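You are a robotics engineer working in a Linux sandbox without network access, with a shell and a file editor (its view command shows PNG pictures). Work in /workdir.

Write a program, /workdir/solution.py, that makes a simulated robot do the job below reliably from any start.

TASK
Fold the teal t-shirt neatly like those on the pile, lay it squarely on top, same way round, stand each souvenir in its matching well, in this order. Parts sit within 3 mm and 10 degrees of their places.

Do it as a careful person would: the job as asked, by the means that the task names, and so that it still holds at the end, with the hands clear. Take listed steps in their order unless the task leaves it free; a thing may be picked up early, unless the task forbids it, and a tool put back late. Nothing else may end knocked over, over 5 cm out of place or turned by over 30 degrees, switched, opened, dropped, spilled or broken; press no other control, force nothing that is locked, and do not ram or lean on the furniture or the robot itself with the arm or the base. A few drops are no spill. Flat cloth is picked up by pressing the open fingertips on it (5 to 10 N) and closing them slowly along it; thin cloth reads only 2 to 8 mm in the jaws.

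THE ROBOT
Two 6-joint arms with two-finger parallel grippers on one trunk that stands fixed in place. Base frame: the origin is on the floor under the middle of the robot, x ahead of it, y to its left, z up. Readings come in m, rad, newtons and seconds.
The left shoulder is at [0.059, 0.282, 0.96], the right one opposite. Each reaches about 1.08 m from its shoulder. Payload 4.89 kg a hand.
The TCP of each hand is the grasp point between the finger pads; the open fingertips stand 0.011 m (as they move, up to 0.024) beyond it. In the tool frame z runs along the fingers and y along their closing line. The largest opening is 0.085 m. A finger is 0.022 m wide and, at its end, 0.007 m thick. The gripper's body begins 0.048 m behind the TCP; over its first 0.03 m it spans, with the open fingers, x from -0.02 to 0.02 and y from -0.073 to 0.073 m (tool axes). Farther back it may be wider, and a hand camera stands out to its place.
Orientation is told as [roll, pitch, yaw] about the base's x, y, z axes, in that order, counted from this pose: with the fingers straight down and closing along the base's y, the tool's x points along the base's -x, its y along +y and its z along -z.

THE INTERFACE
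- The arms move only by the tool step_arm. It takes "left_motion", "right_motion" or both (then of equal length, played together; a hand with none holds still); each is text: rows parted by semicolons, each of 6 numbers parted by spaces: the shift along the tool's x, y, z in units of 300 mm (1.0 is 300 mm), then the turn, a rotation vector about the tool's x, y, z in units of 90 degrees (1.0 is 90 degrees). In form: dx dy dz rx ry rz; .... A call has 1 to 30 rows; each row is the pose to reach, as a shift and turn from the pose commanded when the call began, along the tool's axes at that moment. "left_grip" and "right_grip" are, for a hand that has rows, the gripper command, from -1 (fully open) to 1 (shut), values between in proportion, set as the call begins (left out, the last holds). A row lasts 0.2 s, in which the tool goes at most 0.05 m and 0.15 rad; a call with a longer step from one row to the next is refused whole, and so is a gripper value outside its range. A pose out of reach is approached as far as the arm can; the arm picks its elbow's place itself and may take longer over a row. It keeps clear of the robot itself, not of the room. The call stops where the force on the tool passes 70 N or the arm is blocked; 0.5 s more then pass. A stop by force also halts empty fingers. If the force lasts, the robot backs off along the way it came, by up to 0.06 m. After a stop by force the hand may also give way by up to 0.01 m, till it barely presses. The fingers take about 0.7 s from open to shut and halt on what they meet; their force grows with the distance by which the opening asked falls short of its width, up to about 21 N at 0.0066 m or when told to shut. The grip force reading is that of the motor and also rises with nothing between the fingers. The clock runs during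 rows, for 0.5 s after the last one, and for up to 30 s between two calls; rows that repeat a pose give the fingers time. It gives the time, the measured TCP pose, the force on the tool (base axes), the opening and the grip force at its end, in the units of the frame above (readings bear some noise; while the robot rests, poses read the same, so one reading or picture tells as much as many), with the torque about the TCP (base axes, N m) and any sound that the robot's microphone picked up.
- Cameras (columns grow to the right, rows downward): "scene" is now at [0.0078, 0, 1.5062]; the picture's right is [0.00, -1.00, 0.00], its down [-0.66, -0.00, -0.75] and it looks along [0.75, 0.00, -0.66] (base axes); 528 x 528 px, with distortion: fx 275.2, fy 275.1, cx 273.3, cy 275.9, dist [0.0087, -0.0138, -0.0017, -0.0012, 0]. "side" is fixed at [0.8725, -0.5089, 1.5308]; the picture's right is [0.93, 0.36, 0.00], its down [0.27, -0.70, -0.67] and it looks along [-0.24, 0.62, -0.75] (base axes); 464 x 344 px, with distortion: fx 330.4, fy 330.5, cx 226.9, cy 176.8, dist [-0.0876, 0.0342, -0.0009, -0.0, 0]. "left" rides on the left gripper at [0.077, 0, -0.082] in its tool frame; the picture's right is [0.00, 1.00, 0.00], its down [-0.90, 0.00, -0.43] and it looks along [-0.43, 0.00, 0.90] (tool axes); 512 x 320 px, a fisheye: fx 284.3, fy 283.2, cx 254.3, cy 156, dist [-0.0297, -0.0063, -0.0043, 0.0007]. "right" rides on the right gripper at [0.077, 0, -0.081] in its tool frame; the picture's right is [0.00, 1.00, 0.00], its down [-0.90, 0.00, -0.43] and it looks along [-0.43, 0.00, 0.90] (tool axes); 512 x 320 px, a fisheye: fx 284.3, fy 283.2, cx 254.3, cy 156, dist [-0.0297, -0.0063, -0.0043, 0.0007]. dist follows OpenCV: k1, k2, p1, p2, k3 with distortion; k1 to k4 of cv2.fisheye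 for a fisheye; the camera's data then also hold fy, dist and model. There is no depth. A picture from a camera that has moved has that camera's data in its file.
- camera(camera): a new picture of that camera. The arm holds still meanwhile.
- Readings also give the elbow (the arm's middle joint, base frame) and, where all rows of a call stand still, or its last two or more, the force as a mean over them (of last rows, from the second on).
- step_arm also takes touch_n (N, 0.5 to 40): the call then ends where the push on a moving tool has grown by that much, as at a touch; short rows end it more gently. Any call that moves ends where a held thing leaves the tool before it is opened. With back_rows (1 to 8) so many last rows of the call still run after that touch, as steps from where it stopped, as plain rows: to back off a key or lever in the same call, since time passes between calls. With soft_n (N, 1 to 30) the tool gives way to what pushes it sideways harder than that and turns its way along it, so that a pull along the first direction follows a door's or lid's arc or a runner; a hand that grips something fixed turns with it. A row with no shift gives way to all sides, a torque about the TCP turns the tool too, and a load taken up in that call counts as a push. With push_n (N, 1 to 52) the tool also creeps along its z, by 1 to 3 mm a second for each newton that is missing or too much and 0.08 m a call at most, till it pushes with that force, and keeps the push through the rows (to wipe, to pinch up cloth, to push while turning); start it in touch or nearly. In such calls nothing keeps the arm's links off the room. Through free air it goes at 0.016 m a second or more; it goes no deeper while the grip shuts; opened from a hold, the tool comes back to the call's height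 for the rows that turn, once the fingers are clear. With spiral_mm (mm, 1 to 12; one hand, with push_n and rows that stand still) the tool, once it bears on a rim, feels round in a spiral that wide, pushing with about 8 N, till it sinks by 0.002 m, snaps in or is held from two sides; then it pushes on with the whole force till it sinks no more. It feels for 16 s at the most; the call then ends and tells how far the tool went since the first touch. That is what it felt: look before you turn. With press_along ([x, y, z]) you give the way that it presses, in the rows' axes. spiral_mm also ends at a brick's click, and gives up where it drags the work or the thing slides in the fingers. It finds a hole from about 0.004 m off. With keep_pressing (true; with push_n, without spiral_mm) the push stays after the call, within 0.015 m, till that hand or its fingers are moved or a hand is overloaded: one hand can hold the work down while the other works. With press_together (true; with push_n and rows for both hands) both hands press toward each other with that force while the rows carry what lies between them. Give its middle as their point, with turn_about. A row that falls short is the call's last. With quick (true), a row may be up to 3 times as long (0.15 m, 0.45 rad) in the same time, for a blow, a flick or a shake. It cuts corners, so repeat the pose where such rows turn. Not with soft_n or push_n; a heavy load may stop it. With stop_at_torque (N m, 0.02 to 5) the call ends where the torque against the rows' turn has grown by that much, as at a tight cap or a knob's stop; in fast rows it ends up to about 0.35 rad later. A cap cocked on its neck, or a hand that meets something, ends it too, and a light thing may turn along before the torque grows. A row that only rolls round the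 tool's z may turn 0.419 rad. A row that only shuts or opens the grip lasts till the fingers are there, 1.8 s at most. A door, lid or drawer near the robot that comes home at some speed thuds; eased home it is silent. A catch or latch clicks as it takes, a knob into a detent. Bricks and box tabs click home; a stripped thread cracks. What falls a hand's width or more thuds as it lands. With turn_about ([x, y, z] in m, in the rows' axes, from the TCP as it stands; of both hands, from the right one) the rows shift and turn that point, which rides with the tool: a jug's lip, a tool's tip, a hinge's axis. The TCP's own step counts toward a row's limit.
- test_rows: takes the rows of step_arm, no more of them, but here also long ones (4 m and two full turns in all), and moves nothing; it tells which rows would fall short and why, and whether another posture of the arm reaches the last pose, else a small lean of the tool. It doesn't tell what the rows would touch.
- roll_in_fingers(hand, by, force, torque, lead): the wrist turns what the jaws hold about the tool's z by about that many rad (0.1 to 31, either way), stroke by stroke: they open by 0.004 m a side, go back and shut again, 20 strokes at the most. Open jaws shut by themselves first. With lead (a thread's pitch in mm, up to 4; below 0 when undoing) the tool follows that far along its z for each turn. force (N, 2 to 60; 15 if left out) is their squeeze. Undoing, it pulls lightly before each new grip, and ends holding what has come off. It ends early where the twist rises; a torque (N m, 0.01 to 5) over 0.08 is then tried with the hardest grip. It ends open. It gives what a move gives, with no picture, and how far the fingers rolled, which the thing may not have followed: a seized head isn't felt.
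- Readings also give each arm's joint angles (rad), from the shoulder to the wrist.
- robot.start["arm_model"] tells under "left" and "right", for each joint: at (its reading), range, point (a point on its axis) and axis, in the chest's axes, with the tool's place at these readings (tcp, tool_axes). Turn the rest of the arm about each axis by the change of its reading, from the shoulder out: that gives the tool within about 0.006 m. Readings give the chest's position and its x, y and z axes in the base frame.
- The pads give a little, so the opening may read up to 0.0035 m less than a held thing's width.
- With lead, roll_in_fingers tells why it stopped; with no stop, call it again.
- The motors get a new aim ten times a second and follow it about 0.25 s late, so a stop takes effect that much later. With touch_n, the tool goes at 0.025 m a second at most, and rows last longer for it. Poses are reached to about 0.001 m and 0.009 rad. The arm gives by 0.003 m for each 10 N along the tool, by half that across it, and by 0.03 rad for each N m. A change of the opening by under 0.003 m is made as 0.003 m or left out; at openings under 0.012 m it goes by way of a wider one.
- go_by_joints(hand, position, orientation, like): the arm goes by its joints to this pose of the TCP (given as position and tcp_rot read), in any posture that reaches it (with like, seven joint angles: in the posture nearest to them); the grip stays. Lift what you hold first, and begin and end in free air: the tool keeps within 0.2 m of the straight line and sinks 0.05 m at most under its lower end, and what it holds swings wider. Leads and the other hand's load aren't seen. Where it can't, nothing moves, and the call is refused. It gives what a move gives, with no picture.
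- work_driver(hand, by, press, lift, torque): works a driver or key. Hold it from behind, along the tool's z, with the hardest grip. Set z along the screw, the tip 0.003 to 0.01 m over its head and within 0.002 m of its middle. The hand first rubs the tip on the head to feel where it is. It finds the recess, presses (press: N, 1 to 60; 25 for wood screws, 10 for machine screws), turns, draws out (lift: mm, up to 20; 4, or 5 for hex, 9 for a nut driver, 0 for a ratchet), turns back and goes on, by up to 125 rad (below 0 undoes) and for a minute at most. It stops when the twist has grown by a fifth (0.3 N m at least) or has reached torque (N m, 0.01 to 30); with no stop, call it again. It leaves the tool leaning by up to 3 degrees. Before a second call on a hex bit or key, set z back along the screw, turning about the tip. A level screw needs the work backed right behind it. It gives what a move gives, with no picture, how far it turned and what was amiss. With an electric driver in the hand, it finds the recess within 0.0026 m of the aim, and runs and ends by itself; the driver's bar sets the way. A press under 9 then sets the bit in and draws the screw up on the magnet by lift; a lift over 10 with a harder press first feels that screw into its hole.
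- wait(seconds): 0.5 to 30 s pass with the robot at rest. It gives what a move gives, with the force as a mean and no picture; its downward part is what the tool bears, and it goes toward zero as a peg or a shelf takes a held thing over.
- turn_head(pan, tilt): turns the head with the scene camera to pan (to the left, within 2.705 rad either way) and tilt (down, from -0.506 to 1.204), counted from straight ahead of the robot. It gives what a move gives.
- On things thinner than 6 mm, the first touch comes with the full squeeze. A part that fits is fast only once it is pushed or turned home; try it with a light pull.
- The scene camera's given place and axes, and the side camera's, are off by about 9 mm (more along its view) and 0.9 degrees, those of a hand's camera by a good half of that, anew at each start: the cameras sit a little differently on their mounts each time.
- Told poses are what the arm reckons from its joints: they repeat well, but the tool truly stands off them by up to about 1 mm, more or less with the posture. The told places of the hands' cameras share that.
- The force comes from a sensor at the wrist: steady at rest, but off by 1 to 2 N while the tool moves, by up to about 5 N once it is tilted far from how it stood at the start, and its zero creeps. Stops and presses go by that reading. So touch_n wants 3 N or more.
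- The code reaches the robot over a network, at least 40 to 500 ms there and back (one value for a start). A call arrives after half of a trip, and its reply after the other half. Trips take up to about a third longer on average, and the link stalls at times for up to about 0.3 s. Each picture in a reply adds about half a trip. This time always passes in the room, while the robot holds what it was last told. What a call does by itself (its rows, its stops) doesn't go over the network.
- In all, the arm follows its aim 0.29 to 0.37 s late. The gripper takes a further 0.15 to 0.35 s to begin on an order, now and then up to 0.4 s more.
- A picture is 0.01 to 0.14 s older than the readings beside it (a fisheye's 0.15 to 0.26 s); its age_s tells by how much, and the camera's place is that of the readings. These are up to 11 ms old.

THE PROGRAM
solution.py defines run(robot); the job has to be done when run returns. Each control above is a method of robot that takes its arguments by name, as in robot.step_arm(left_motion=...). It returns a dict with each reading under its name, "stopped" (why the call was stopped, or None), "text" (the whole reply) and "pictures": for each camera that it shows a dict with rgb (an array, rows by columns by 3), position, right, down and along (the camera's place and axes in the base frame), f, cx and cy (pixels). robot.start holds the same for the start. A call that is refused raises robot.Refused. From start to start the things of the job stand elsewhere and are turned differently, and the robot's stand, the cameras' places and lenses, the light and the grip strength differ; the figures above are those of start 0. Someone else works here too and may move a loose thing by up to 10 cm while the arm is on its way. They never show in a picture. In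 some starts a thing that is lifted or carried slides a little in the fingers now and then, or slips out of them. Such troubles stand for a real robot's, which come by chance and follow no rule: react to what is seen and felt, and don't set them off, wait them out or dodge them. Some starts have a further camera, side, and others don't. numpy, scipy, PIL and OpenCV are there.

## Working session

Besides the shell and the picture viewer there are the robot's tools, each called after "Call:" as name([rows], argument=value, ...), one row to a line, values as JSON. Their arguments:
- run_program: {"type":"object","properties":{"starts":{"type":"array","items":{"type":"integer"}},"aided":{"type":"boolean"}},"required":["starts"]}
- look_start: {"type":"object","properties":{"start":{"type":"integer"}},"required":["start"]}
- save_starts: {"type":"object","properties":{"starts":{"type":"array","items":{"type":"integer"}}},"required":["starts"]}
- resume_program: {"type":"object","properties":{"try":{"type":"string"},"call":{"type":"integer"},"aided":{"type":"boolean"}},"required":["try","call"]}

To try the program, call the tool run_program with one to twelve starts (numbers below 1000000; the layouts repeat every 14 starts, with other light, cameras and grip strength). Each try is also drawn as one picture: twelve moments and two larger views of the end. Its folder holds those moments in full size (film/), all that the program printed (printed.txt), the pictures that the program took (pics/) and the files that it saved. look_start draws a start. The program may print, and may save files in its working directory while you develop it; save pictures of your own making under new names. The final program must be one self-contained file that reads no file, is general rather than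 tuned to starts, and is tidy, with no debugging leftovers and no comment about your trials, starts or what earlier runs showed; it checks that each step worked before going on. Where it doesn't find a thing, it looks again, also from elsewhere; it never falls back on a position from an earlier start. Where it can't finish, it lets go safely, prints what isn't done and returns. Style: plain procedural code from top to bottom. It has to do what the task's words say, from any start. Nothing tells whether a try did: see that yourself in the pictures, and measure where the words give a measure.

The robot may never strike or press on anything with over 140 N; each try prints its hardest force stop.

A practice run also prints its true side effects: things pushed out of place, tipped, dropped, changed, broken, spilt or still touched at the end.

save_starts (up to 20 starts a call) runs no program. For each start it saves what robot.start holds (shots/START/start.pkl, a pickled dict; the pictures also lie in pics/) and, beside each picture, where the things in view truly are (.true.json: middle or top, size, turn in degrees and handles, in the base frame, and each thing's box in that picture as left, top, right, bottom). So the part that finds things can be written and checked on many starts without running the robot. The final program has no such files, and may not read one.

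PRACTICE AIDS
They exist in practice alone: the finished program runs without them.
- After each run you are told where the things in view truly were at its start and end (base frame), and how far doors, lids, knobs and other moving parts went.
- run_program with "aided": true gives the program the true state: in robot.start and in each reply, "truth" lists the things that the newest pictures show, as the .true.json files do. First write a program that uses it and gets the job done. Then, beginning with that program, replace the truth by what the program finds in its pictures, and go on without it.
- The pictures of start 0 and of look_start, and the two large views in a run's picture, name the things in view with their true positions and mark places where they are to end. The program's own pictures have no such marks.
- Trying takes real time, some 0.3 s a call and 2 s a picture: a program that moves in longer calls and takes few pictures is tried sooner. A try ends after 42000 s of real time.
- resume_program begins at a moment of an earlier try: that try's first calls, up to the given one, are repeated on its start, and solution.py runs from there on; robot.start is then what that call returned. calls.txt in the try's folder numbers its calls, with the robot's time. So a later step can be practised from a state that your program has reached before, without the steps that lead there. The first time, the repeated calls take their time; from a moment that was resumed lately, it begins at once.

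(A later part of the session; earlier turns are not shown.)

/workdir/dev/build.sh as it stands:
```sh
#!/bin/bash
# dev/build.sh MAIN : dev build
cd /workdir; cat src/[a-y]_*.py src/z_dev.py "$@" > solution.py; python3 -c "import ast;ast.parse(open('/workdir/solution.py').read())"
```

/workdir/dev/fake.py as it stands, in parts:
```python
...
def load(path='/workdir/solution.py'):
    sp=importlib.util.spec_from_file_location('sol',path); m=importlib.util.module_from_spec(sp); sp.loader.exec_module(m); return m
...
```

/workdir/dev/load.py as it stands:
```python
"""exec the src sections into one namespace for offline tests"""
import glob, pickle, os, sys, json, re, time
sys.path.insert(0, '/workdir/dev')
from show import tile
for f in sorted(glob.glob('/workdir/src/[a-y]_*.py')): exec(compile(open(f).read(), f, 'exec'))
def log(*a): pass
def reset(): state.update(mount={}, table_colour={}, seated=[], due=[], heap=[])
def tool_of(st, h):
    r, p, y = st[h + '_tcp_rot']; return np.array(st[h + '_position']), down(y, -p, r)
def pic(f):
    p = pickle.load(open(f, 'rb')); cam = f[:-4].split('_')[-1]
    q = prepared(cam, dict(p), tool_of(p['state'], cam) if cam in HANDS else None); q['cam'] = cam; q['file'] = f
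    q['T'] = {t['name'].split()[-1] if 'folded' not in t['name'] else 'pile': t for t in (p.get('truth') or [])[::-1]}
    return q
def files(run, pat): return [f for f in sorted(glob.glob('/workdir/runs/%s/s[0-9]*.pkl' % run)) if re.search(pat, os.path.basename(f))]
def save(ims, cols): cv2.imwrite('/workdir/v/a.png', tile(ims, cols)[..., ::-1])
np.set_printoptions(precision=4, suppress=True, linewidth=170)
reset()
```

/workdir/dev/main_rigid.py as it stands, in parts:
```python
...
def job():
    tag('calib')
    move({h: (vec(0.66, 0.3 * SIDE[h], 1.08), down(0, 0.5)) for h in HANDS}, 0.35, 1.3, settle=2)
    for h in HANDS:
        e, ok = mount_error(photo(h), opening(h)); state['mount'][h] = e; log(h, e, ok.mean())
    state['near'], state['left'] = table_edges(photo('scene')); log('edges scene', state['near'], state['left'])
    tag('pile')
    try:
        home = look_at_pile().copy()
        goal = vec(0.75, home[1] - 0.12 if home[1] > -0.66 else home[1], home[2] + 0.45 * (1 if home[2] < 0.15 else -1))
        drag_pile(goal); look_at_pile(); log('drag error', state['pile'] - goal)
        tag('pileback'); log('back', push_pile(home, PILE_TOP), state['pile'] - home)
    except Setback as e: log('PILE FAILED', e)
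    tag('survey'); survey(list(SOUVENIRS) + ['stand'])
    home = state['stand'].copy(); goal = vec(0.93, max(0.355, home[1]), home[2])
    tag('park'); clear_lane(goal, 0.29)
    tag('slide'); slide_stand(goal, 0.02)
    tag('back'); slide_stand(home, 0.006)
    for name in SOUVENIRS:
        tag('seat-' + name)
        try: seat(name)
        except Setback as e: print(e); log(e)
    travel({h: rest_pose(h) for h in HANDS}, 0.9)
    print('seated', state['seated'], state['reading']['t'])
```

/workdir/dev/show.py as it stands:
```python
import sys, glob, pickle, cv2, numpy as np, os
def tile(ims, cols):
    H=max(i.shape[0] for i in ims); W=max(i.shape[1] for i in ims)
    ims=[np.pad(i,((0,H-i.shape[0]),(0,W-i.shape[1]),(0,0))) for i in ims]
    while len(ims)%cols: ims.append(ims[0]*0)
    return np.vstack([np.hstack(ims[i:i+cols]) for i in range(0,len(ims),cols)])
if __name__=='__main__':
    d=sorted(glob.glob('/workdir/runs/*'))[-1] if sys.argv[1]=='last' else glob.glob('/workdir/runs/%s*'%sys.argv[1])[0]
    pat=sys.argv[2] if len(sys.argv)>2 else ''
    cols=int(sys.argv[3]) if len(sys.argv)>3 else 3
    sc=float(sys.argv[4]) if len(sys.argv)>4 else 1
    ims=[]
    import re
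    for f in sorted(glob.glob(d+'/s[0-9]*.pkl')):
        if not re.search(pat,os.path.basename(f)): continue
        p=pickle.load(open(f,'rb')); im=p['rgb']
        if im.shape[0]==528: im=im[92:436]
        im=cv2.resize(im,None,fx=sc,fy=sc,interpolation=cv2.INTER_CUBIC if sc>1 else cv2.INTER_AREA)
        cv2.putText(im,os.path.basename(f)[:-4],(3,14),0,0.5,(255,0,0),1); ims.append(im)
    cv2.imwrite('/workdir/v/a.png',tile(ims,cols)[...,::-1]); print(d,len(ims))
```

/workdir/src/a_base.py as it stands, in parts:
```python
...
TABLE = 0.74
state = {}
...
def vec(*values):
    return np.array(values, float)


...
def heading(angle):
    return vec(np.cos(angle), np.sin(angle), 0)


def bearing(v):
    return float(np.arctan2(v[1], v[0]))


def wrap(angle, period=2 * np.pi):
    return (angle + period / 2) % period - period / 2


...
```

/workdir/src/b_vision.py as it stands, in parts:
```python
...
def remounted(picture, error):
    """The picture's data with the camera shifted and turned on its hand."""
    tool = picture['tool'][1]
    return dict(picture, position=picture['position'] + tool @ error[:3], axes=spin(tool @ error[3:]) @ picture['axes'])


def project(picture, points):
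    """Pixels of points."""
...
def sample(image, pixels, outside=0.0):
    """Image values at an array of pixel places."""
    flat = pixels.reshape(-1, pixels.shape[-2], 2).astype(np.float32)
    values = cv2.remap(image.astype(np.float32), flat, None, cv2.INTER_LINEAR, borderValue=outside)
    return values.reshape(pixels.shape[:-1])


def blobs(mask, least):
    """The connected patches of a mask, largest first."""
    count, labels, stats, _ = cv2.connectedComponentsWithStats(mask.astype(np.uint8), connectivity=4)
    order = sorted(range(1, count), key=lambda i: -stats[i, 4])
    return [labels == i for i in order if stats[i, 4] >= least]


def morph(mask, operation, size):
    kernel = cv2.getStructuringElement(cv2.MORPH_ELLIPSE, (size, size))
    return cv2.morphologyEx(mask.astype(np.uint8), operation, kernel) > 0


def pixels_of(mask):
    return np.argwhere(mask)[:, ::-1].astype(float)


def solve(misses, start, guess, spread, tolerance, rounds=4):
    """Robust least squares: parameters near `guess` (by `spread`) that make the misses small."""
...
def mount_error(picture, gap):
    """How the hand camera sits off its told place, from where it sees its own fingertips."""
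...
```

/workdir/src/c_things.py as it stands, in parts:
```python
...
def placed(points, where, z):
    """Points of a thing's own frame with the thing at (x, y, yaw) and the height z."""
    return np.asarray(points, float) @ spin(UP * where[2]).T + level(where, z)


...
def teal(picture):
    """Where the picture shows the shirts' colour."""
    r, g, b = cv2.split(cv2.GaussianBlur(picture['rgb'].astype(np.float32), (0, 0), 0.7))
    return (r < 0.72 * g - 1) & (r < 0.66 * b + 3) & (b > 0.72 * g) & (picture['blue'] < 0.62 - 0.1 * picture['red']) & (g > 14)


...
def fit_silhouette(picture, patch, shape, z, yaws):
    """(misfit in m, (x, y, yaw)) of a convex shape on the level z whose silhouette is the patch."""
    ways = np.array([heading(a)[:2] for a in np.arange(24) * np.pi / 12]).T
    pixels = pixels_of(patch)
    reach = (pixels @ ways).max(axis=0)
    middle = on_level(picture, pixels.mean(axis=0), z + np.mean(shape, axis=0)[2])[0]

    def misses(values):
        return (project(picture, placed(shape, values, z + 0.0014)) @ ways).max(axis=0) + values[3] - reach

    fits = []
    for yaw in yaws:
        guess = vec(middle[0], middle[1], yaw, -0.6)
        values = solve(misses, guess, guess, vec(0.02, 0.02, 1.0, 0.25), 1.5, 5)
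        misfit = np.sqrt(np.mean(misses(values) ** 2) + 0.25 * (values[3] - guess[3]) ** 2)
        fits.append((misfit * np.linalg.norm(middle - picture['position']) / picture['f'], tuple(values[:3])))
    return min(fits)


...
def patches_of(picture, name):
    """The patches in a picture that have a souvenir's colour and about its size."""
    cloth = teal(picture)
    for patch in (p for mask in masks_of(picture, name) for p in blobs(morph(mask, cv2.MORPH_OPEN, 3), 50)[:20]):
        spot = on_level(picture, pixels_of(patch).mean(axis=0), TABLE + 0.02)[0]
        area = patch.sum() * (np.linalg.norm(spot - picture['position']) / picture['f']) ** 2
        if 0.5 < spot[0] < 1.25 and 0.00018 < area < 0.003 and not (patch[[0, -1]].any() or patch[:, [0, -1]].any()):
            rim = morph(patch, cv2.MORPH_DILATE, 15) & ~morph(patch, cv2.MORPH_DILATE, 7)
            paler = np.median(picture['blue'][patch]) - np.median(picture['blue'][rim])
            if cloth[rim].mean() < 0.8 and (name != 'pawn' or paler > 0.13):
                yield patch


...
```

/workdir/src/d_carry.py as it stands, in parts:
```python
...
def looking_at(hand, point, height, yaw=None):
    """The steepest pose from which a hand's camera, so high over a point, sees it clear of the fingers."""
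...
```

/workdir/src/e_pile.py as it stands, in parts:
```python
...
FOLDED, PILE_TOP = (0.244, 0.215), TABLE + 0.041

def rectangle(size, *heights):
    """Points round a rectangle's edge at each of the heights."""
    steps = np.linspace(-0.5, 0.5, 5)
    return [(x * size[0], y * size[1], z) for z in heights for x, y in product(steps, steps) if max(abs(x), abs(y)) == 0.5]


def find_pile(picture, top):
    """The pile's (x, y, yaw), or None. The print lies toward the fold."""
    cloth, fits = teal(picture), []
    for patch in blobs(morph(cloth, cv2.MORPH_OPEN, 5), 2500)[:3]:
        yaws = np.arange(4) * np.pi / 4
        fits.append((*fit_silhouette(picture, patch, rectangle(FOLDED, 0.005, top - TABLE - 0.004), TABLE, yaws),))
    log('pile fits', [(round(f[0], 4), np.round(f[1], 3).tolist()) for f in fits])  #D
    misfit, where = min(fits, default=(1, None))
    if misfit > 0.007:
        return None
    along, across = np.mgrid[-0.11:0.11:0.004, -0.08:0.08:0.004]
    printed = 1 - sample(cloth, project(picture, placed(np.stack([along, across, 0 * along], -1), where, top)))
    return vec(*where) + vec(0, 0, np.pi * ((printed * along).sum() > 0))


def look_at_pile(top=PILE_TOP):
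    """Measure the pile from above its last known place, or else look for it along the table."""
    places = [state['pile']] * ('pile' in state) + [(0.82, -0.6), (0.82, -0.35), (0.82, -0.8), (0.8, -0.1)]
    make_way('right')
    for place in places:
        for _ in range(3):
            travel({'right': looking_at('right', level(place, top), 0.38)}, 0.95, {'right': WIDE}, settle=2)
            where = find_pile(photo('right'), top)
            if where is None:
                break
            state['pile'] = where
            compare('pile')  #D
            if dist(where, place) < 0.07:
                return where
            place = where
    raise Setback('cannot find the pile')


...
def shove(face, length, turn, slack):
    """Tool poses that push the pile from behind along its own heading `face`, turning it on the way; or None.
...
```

```bash
cd /workdir; python3 - <<'EOF'
s=open('dev/main_rigid.py').read()
s=s.replace("goal = vec(0.75, home[1] - 0.12 if home[1] > -0.66 else home[1], home[2] + 0.45 * (1 if home[2] < 0.15 else -1))","goal = vec(0.73, max(home[1] - 0.06, min(home[1], -0.66)), max(home[2], 0.0) if home[2] < 0.3 else 0.1); home[1] = max(home[1] - 0.22, -0.75)")
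s=s.replace("except Setback as e: log('PILE FAILED', e)","except Exception as e: log('PILE FAILED', traceback.format_exc())")
open('dev/main_rigid.py','w').write(s)
EOF
dev/build.sh dev/main_rigid.py; cat > dev/t19.py <<'EOF'
exec(open('/workdir/dev/load.py').read())
def log(*a): print(*a)
for s in range(12):
    reset(); p = pic(files('010_start%d' % s, 'calib_right')[0]); p = remounted(p, mount_error(p, 0.085)[0])
    T = [t for t in p['truth'] if 'folded' in t['name']]; t0 = time.time()
    print(s, find_pile(p, PILE_TOP), [(t['centre'], round(np.radians(t['yaw'] + 90), 3)) for t in T], round(time.time() - t0, 2))
state['pile'] = vec(0.72, -0.28, 0)
for face in range(4): print(face, shove(face, 0.15, -0.4, 0) is not None, shove(face, 0.15, 0, 0) is not None)
print([np.round(p, 3) for p, _ in shove(3, 0.15, -0.4, 0)])
state['pile'] = vec(0.89, -0.5, -0.5)
for face in range(4): print(face, shove(face, 0.02, 0, 0) is not None)
print(looking_at('right', vec(0.93, -0.7, 0.78), 0.38), looking_at('right', vec(0.72, -0.3, 0.78), 0.38))
EOF
python3 dev/t19.py
```

```text
pile fits [(np.float64(0.0387), [0.801, -0.253, 1.6]), (np.float64(0.0237), [0.898, -0.528, 2.33])]
0 None [([0.893, -0.502, 0.771], np.float64(-0.524))] 0.02
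pile fits [(np.float64(0.0315), [0.891, -0.217, 0.04])]
1 None [] 0.01
pile fits [(np.float64(0.0287), [0.883, -0.309, -0.005]), (np.float64(0.0259), [0.864, -0.61, 2.354])]
2 None [] 0.01
pile fits [(np.float64(0.0362), [0.816, -0.375, 1.538]), (np.float64(0.024), [0.794, -0.609, -0.035])]
3 None [] 0.02
pile fits [(np.float64(0.0403), [0.77, -0.208, 2.277]), (np.float64(0.0241), [0.884, -0.567, -0.015])]
4 None [] 0.01
pile fits [(np.float64(0.0265), [0.845, -0.243, 0.79]), (np.float64(0.0253), [0.873, -0.634, -0.056])]
5 None [] 0.01
pile fits [(np.float64(0.0346), [0.799, -0.249, -0.011]), (np.float64(0.0258), [0.841, -0.531, 2.31])]
6 None [([0.84, -0.519, 0.771], np.float64(-0.436)), ([0.846, -0.525, 0.75], np.float64(-0.489))] 0.01
pile fits [(np.float64(0.0295), [0.849, -0.291, 0.021]), (np.float64(0.0329), [0.784, -0.722, 2.231])]
7 None [] 0.01
pile fits [(np.float64(0.0279), [0.852, -0.213, 1.635]), (np.float64(0.0298), [0.787, -0.533, -0.05])]
8 None [([0.745, -0.529, 0.771], np.float64(0.227)), ([0.758, -0.528, 0.75], np.float64(0.175))] 0.01
pile fits [(np.float64(0.0233), [0.863, -0.488, 0.776]), (np.float64(0.0354), [0.835, -0.133, 0.849])]
9 None [([0.854, -0.488, 0.771], np.float64(0.559)), ([0.866, -0.489, 0.75], np.float64(0.524))] 0.01
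pile fits [(np.float64(0.026), [0.84, -0.359, 0.817]), (np.float64(0.0218), [0.896, -0.618, -0.035])]
10 None [] 0.01
pile fits [(np.float64(0.0368), [0.805, -0.406, 1.517]), (np.float64(0.023), [0.827, -0.71, 0.04])]
11 None [] 0.01
0 True True
1 True True
2 True True
3 True True
[array([ 0.77 , -0.128,  0.759]), array([ 0.77 , -0.158,  0.759]), array([ 0.78 , -0.201,  0.759]), array([ 0.786, -0.245,  0.759]), array([ 0.787, -0.289,  0.759]), array([ 0.784, -0.333,  0.759])]
0 True
1 True
2 False
3 False
(array([ 0.8578, -0.6768,  1.0861]), array([[-0.9472,  0.3064,  0.095 ],
       [ 0.3048,  0.9519, -0.0306],
       [-0.0998,  0.    , -0.995 ]])) (array([ 0.7115, -0.3015,  1.0707]), array([[-0.979 , -0.1789, -0.0982],
       [-0.178 ,  0.9839, -0.0179],
       [ 0.0998,  0.    , -0.995 ]]))
```

```bash
cd /workdir; cat > dev/t19.py <<'EOF'
exec(open('/workdir/dev/load.py').read())
ims = []
for s in (0, 6, 8, 9):
    reset(); p = pic(files('010_start%d' % s, 'calib_right')[0]); p = remounted(p, mount_error(p, 0.085)[0])
    T = [t for t in p['truth'] if 'folded' in t['name']]; im = p['rgb'].copy(); print(T[0])
    im2 = im.copy(); im2[teal(p)] = (255, 0, 255)
    for t in T:
        for x in project(p, placed(rectangle(FOLDED, 0.0105), vec(*t['centre'][:2], np.radians(t['yaw'] + 90)), t['centre'][2])): cv2.circle(im, tuple(int(v) for v in x), 1, (255, 0, 0), -1)
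    ims += [cv2.resize(i[:200, :260], None, fx=2.5, fy=2.5) for i in (im, im2)]
save(ims[:4], 2)
EOF
python3 dev/t19.py
```

```text
{'name': 'folded teal t-shirt', 'centre': [0.893, -0.502, 0.771], 'size': [0.215, 0.244, 0.021], 'yaw': -120.0, 'tilt': 0, 'foot_top_z': [0.761, 0.781]}
{'name': 'folded teal t-shirt', 'centre': [0.84, -0.519, 0.771], 'size': [0.215, 0.244, 0.021], 'yaw': -115.0, 'tilt': 0, 'foot_top_z': [0.761, 0.781]}
{'name': 'folded teal t-shirt', 'centre': [0.745, -0.529, 0.771], 'size': [0.215, 0.244, 0.021], 'yaw': -77.0, 'tilt': 0, 'foot_top_z': [0.761, 0.781]}
{'name': 'folded teal t-shirt', 'centre': [0.854, -0.488, 0.771], 'size': [0.215, 0.244, 0.021], 'yaw': -58.0, 'tilt': 0, 'foot_top_z': [0.761, 0.781]}
```

View /workdir/v/a.png

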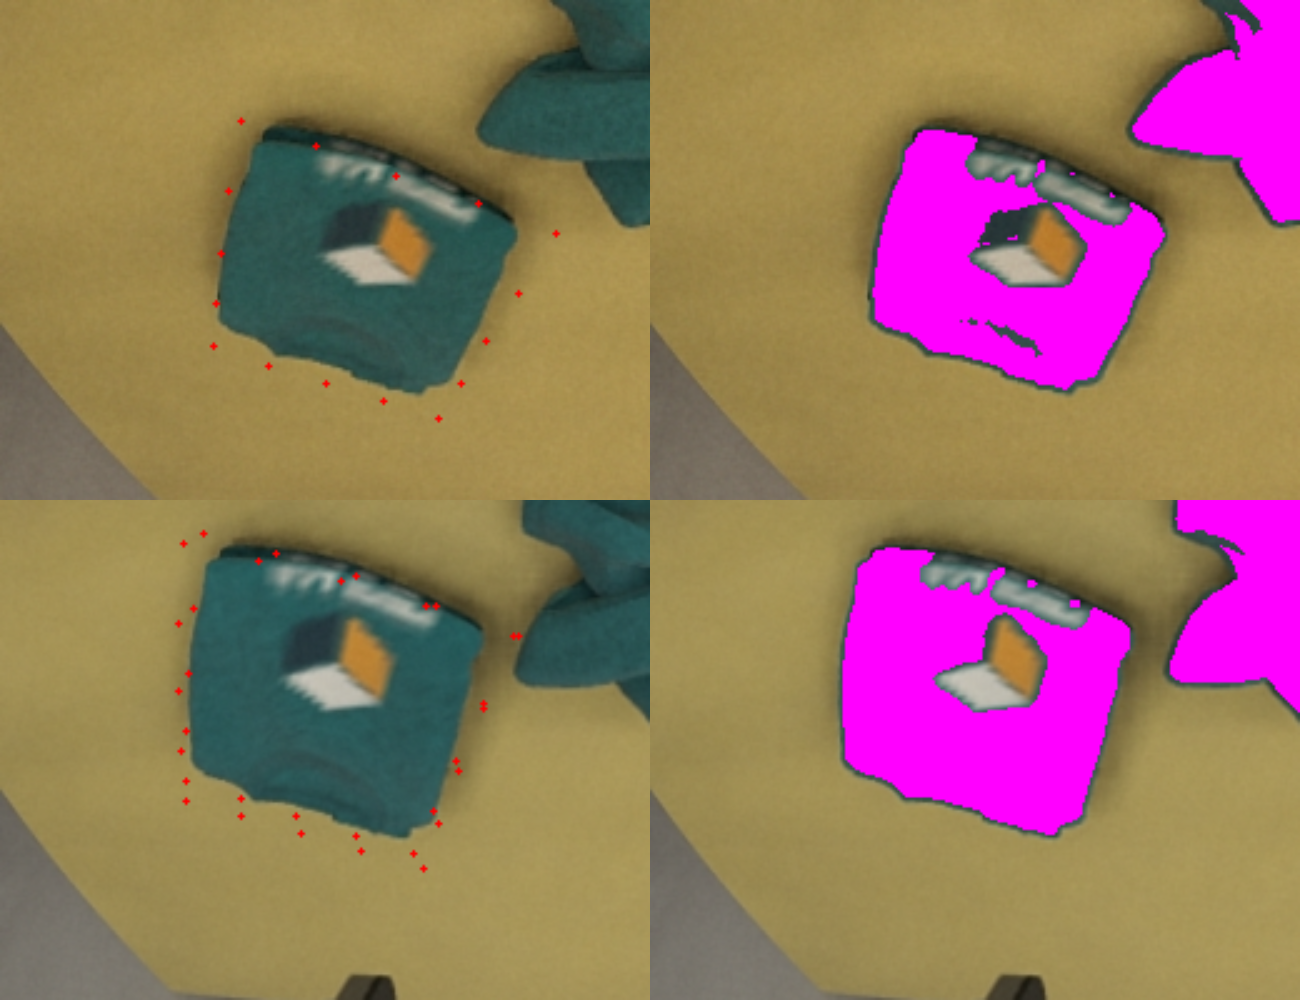

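```bash
cd /workdir; cat > dev/t20.py <<'EOF'
exec(open('/workdir/dev/load.py').read())
ims = []
PT = {0: (0.893, -0.502, -120), 1: (0.832, -0.612, -103), 2: (0.849, -0.615, -65), 3: (0.781, -0.614, -82), 4: (0.859, -0.572, -82), 6: (0.84, -0.519, -115), 8: (0.745, -0.529, -77), 9: (0.854, -0.488, -58), 11: (0.812, -0.707, -77)}
for s in (0, 2, 3, 6, 8, 9):
    reset(); p = pic(files('010_start%d' % s, 'calib_right')[0]); p = remounted(p, mount_error(p, 0.085)[0])
    W = vec(*PT[s][:2], np.radians(PT[s][2] + 90))
    a, b = np.mgrid[0.15:-0.15:-0.00075, 0.15:-0.15:-0.00075]
    px = project(p, placed(np.stack([a, b, 0 * a], -1), W, 0.778)).astype(np.float32)
    im = cv2.remap(p['rgb'], px, None, cv2.INTER_CUBIC); im = np.clip(im * 1.5, 0, 255).astype(np.uint8)
    cv2.rectangle(im, (int(200 - 0.1075 / 0.00075), int(200 - 0.122 / 0.00075)), (int(200 + 0.1075 / 0.00075), int(200 + 0.122 / 0.00075)), (255, 0, 0), 1)
    ims.append(im)
save(ims, 3)
EOF
python3 dev/t20.py
```

```text
(no output)
```

View /workdir/v/a.png

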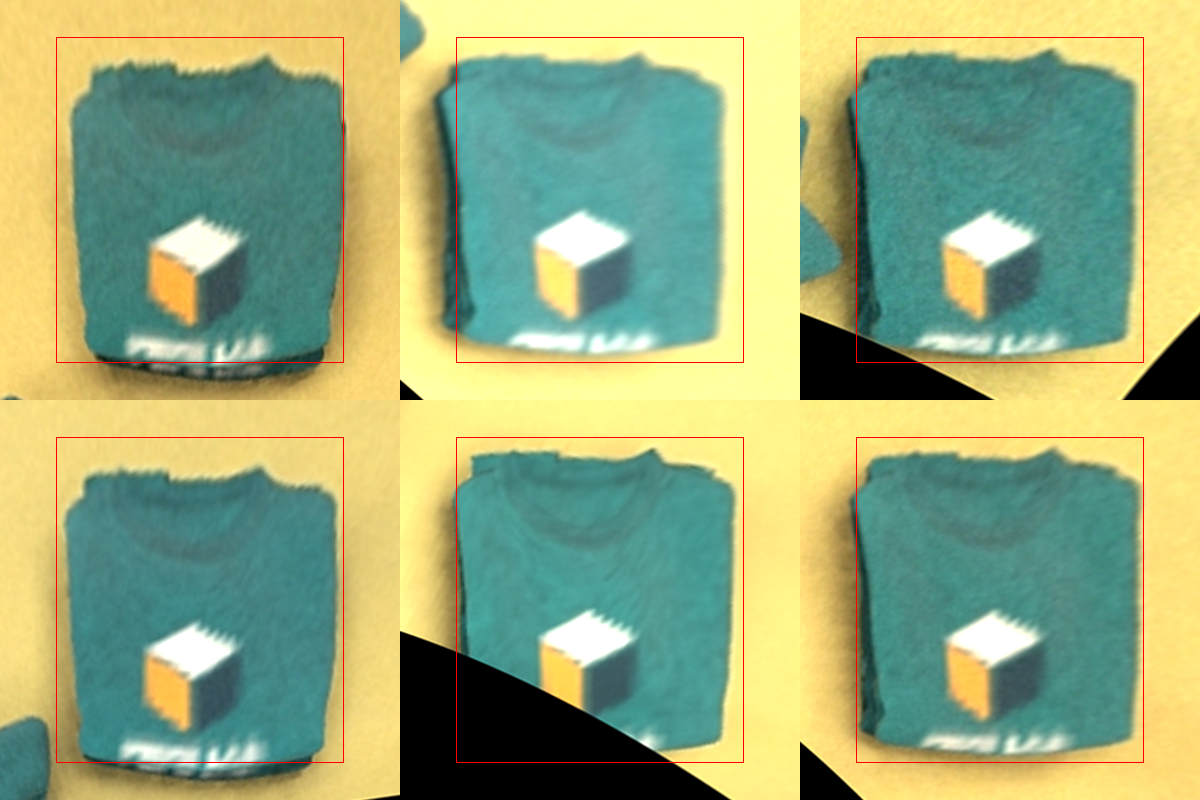

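```bash
cd /workdir; cat > dev/t21.py <<'EOF'
exec(open('/workdir/dev/load.py').read())
ways = np.array([heading(a)[:2] for a in np.arange(24) * np.pi / 12]).T
PT = {0: (0.893, -0.502, -120), 1: (0.832, -0.612, -103), 2: (0.849, -0.615, -65), 3: (0.781, -0.614, -82), 4: (0.859, -0.572, -82), 6: (0.84, -0.519, -115), 8: (0.745, -0.529, -77), 9: (0.854, -0.488, -58), 11: (0.812, -0.707, -77)}
D = []
for s in PT:
    reset(); p = pic(files('010_start%d' % s, 'calib_right')[0]); p = remounted(p, mount_error(p, 0.085)[0])
    W = vec(*PT[s][:2], np.radians(PT[s][2] + 90)); c = project(p, placed(vec(0.05, 0, 0), W, 0.78)).astype(int)
    for pa in blobs(morph(teal(p), cv2.MORPH_OPEN, 5), 2500):
        if pa[c[1], c[0]] and not (pa[0].any() or pa[:, 0].any()): D.append((p, (pixels_of(pa) @ ways).max(axis=0), W))
def mk(v): return [(a, s * b, z) for a, b in ((v[0], 0), (v[0], v[1]), (v[2], v[3]), (0, v[4]), (v[5], v[6]), (v[7], 0)) for s in (-1, 1) for z in (v[8], v[9])]
def misses(v): return np.concatenate([(project(p, placed(mk(v), W, TABLE)) @ ways).max(axis=0) - 0.6 - r for p, r, W in D])
g = vec(0.108, 0.08, 0.085, 0.104, 0.102, -0.108, 0.095, -0.118, 0.008, 0.033); v = solve(misses, g, g, np.ones(10) * 0.004, 4, 8)
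print(len(D), v, np.std(misses(g)), np.std(misses(v)))
EOF
python3 dev/t21.py
```

```text
6 [ 0.1082  0.0871  0.0829  0.1013  0.1027 -0.1019  0.0922 -0.1117  0.0222  0.0293] 3.6809759451846245 2.254713576051127
```

```bash
cd /workdir; python3 - <<'EOF'
s=open('src/e_pile.py').read()
a=s.index("def rectangle"); b=s.index("    log('pile fits'")
s=s[:a].rstrip()+'''
FOLDED_OUTLINE = ((0.108, 0), (0.108, 0.087), (0.083, 0.102), (0, 0.103), (-0.102, 0.092), (-0.112, 0))


def find_pile(picture, top):
    """The pile's (x, y, yaw), or None. The print lies toward the fold."""
    cloth = teal(picture)
    shape = [(x, side * y, z) for x, y in FOLDED_OUTLINE for side in (-1, 1) for z in (0.02, top - TABLE - 0.01)]
    fits = [fit_silhouette(picture, patch, shape, TABLE, np.arange(8) * np.pi / 4)
            for patch in blobs(morph(cloth, cv2.MORPH_OPEN, 5), 2500)[:3] if not at_border(patch)]
'''+s[b:]
s=s.replace('''    along, across = np.mgrid[-0.11:0.11:0.004, -0.08:0.08:0.004]
    printed = 1 - sample(cloth, project(picture, placed(np.stack([along, across, 0 * along], -1), where, top)))
    return vec(*where) + vec(0, 0, np.pi * ((printed * along).sum() > 0))
''','''    along, across = np.mgrid[-0.09:0.09:0.003, -0.08:0.08:0.003]
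    printed = 1 - sample(cloth, project(picture, placed(np.stack([along, across, 0 * along], -1), where, top - 0.01)))
    toward_print = bearing([(printed * along).sum(), (printed * across).sum()])
    yaw = where[2] + np.round(toward_print / (np.pi / 2)) * np.pi / 2 + np.pi
    patch = fits[[fit[1] for fit in fits].index(where)][2]
    return vec(*fit_silhouette(picture, patch, shape, TABLE, [wrap(yaw)])[1])
''')
s=s.replace('''    fits = [fit_silhouette(picture, patch, shape, TABLE, np.arange(8) * np.pi / 4)
''','''    fits = [(*fit_silhouette(picture, patch, shape, TABLE, np.arange(8) * np.pi / 4), patch)
''').replace("    misfit, where = min(fits, default=(1, None))\n","    misfit, where, patch = min(fits, key=lambda fit: fit[0], default=(1, None, None))\n").replace("    patch = fits[[fit[1] for fit in fits].index(where)][2]\n","")
open('src/e_pile.py','w').write(s)
s=open('src/c_things.py').read()
s=s.replace("not (patch[[0, -1]].any() or patch[:, [0, -1]].any())","not at_border(patch)")
s=s.replace("vec(0.02, 0.02, 1.0, 0.25), 1.5, 5)","vec(0.02, 0.02, 1.0, 0.25), max(1.5, np.sqrt(len(pixels)) / 30), 5)")
open('src/c_things.py','w').write(s)
s=open('src/b_vision.py').read()
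s=s.replace("def pixels_of(mask):","def at_border(mask):\n    return mask[[0, -1]].any() or mask[:, [0, -1]].any()\n\n\ndef pixels_of(mask):")
open('src/b_vision.py','w').write(s)
EOF
cat > dev/t19.py <<'EOF'
exec(open('/workdir/dev/load.py').read())
def log(*a): print(*a)
PT = {0: (0.893, -0.502, -120), 1: (0.832, -0.612, -103), 2: (0.849, -0.615, -65), 3: (0.781, -0.614, -82), 4: (0.859, -0.572, -82), 6: (0.84, -0.519, -115), 8: (0.745, -0.529, -77), 9: (0.854, -0.488, -58), 11: (0.812, -0.707, -77)}
for s in range(12):
    reset(); p = pic(files('010_start%d' % s, 'calib_right')[0]); p = remounted(p, mount_error(p, 0.085)[0])
    w = find_pile(p, PILE_TOP); print(s, w, w - vec(*PT[s][:2], np.radians(PT[s][2] + 90)) if s in PT and w is not None else '')
EOF
python3 dev/t19.py | sed 's/np.float64//g'; dev/build.sh dev/main_rigid.py
```

```text
pile fits [((0.0027), [0.887, -0.507, 5.74])]
0 [ 0.8874 -0.5067 -0.5334] [-0.0056 -0.0047 -0.0098]
pile fits [((0.0142), [0.855, -0.223, 1.503])]
1 None 
pile fits [((0.0118), [0.869, -0.316, 1.347]), ((0.0035), [0.852, -0.609, 3.586])]
2 [ 0.8495 -0.6099  0.4346] [ 0.0005  0.0051 -0.0017]
pile fits [((0.0024), [0.786, -0.614, 3.278])]
3 [ 0.7832 -0.6143  0.1357] [ 0.0022 -0.0003 -0.0039]
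pile fits [((0.0018), [0.858, -0.574, 0.124])]
4 [ 0.858  -0.5745  0.1243] [-0.001  -0.0025 -0.0153]
pile fits [((0.0083), [0.832, -0.251, 4.082]), ((0.0024), [0.857, -0.635, 0.283])]
5 [ 0.8571 -0.6347  0.2848] 
pile fits [((0.0024), [0.832, -0.519, 5.828])]
6 [ 0.8323 -0.5191 -0.4455] [-0.0077 -0.0001 -0.0091]
pile fits [((0.011), [0.826, -0.299, 1.063])]
7 None 
pile fits [((0.0091), [0.851, -0.212, -0.201])]
8 None 
pile fits [((0.0026), [0.86, -0.489, 3.688]), ((0.0123), [0.827, -0.124, 0.645])]
9 [ 0.8579 -0.4898  0.5551] [ 0.0039 -0.0018 -0.0034]
pile fits [((0.0094), [0.824, -0.363, 4.017]), ((0.0021), [0.874, -0.616, 0.197])]
10 [ 0.8741 -0.6161  0.1978] 
pile fits []
11 None 
```

```bash
cd /workdir; python3 - <<'EOF'
s=open('src/e_pile.py').read()
a=s.index("def find_pile"); b=s.index("def look_at_pile")
s=s[:a]+'''def find_pile(picture, top):
    """The pile's (x, y, yaw), or None. The print shows on its top, toward the fold."""
    cloth = teal(picture)
    shape = [(x, side * y, z) for x, y in FOLDED_OUTLINE for side in (-1, 1) for z in (0.02, top - TABLE - 0.01)]
    along, across = np.mgrid[-0.08:0.08:0.003, -0.07:0.07:0.003]
    for patch in blobs(morph(cloth, cv2.MORPH_OPEN, 5), 2500)[:3]:
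        misfit, where = fit_silhouette(picture, patch, shape, TABLE, np.arange(8) * np.pi / 4)
        printed = 1 - sample(cloth, project(picture, placed(np.stack([along, across, 0 * along], -1), where, top - 0.01)))
        log('pile fit', misfit, vec(*where), printed.mean(), at_border(patch))  #D
        if misfit < (0.0055 if top == PILE_TOP else 0.012) and printed.mean() > 0.05 and not at_border(patch):
            quarters = np.round(bearing([(printed * along).sum(), (printed * across).sum()]) / (np.pi / 2))
            return vec(*fit_silhouette(picture, patch, shape, TABLE, [wrap(where[2] + (quarters + 2) * np.pi / 2)])[1])
    return None


'''+s[b:]
open('src/e_pile.py','w').write(s)
EOF
python3 dev/t19.py | sed 's/np.float64//g' | head -12; dev/build.sh dev/main_rigid.py
```

```text
pile fit 0.02429776519573328 [ 0.7583 -0.2568  1.3768] 0.17126936 True
pile fit 0.002740553344327996 [ 0.8872 -0.5067  5.7398] 0.24430415 False
0 [ 0.8874 -0.5067 -0.5334] [-0.0056 -0.0047 -0.0098]
pile fit 0.014215859683552665 [ 0.8552 -0.2227  1.503 ] 0.16324946 False
1 None 
pile fit 0.011815365607625177 [ 0.869  -0.3165  1.3472] 0.068015 False
pile fit 0.003457316722896345 [ 0.852  -0.6091  3.5856] 0.17840773 False
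2 [ 0.8495 -0.6099  0.4346] [ 0.0005  0.0051 -0.0017]
pile fit 0.019568408080111344 [ 0.7785 -0.3737  4.812 ] 0.13662602 True
pile fit 0.0024233892087238075 [ 0.7863 -0.6145  3.2775] 0.16408597 False
3 [ 0.7832 -0.6143  0.1357] [ 0.0022 -0.0003 -0.0039]
pile fit 0.025357547084343877 [ 0.7771 -0.2207  4.7563] 0.28698048 True
```

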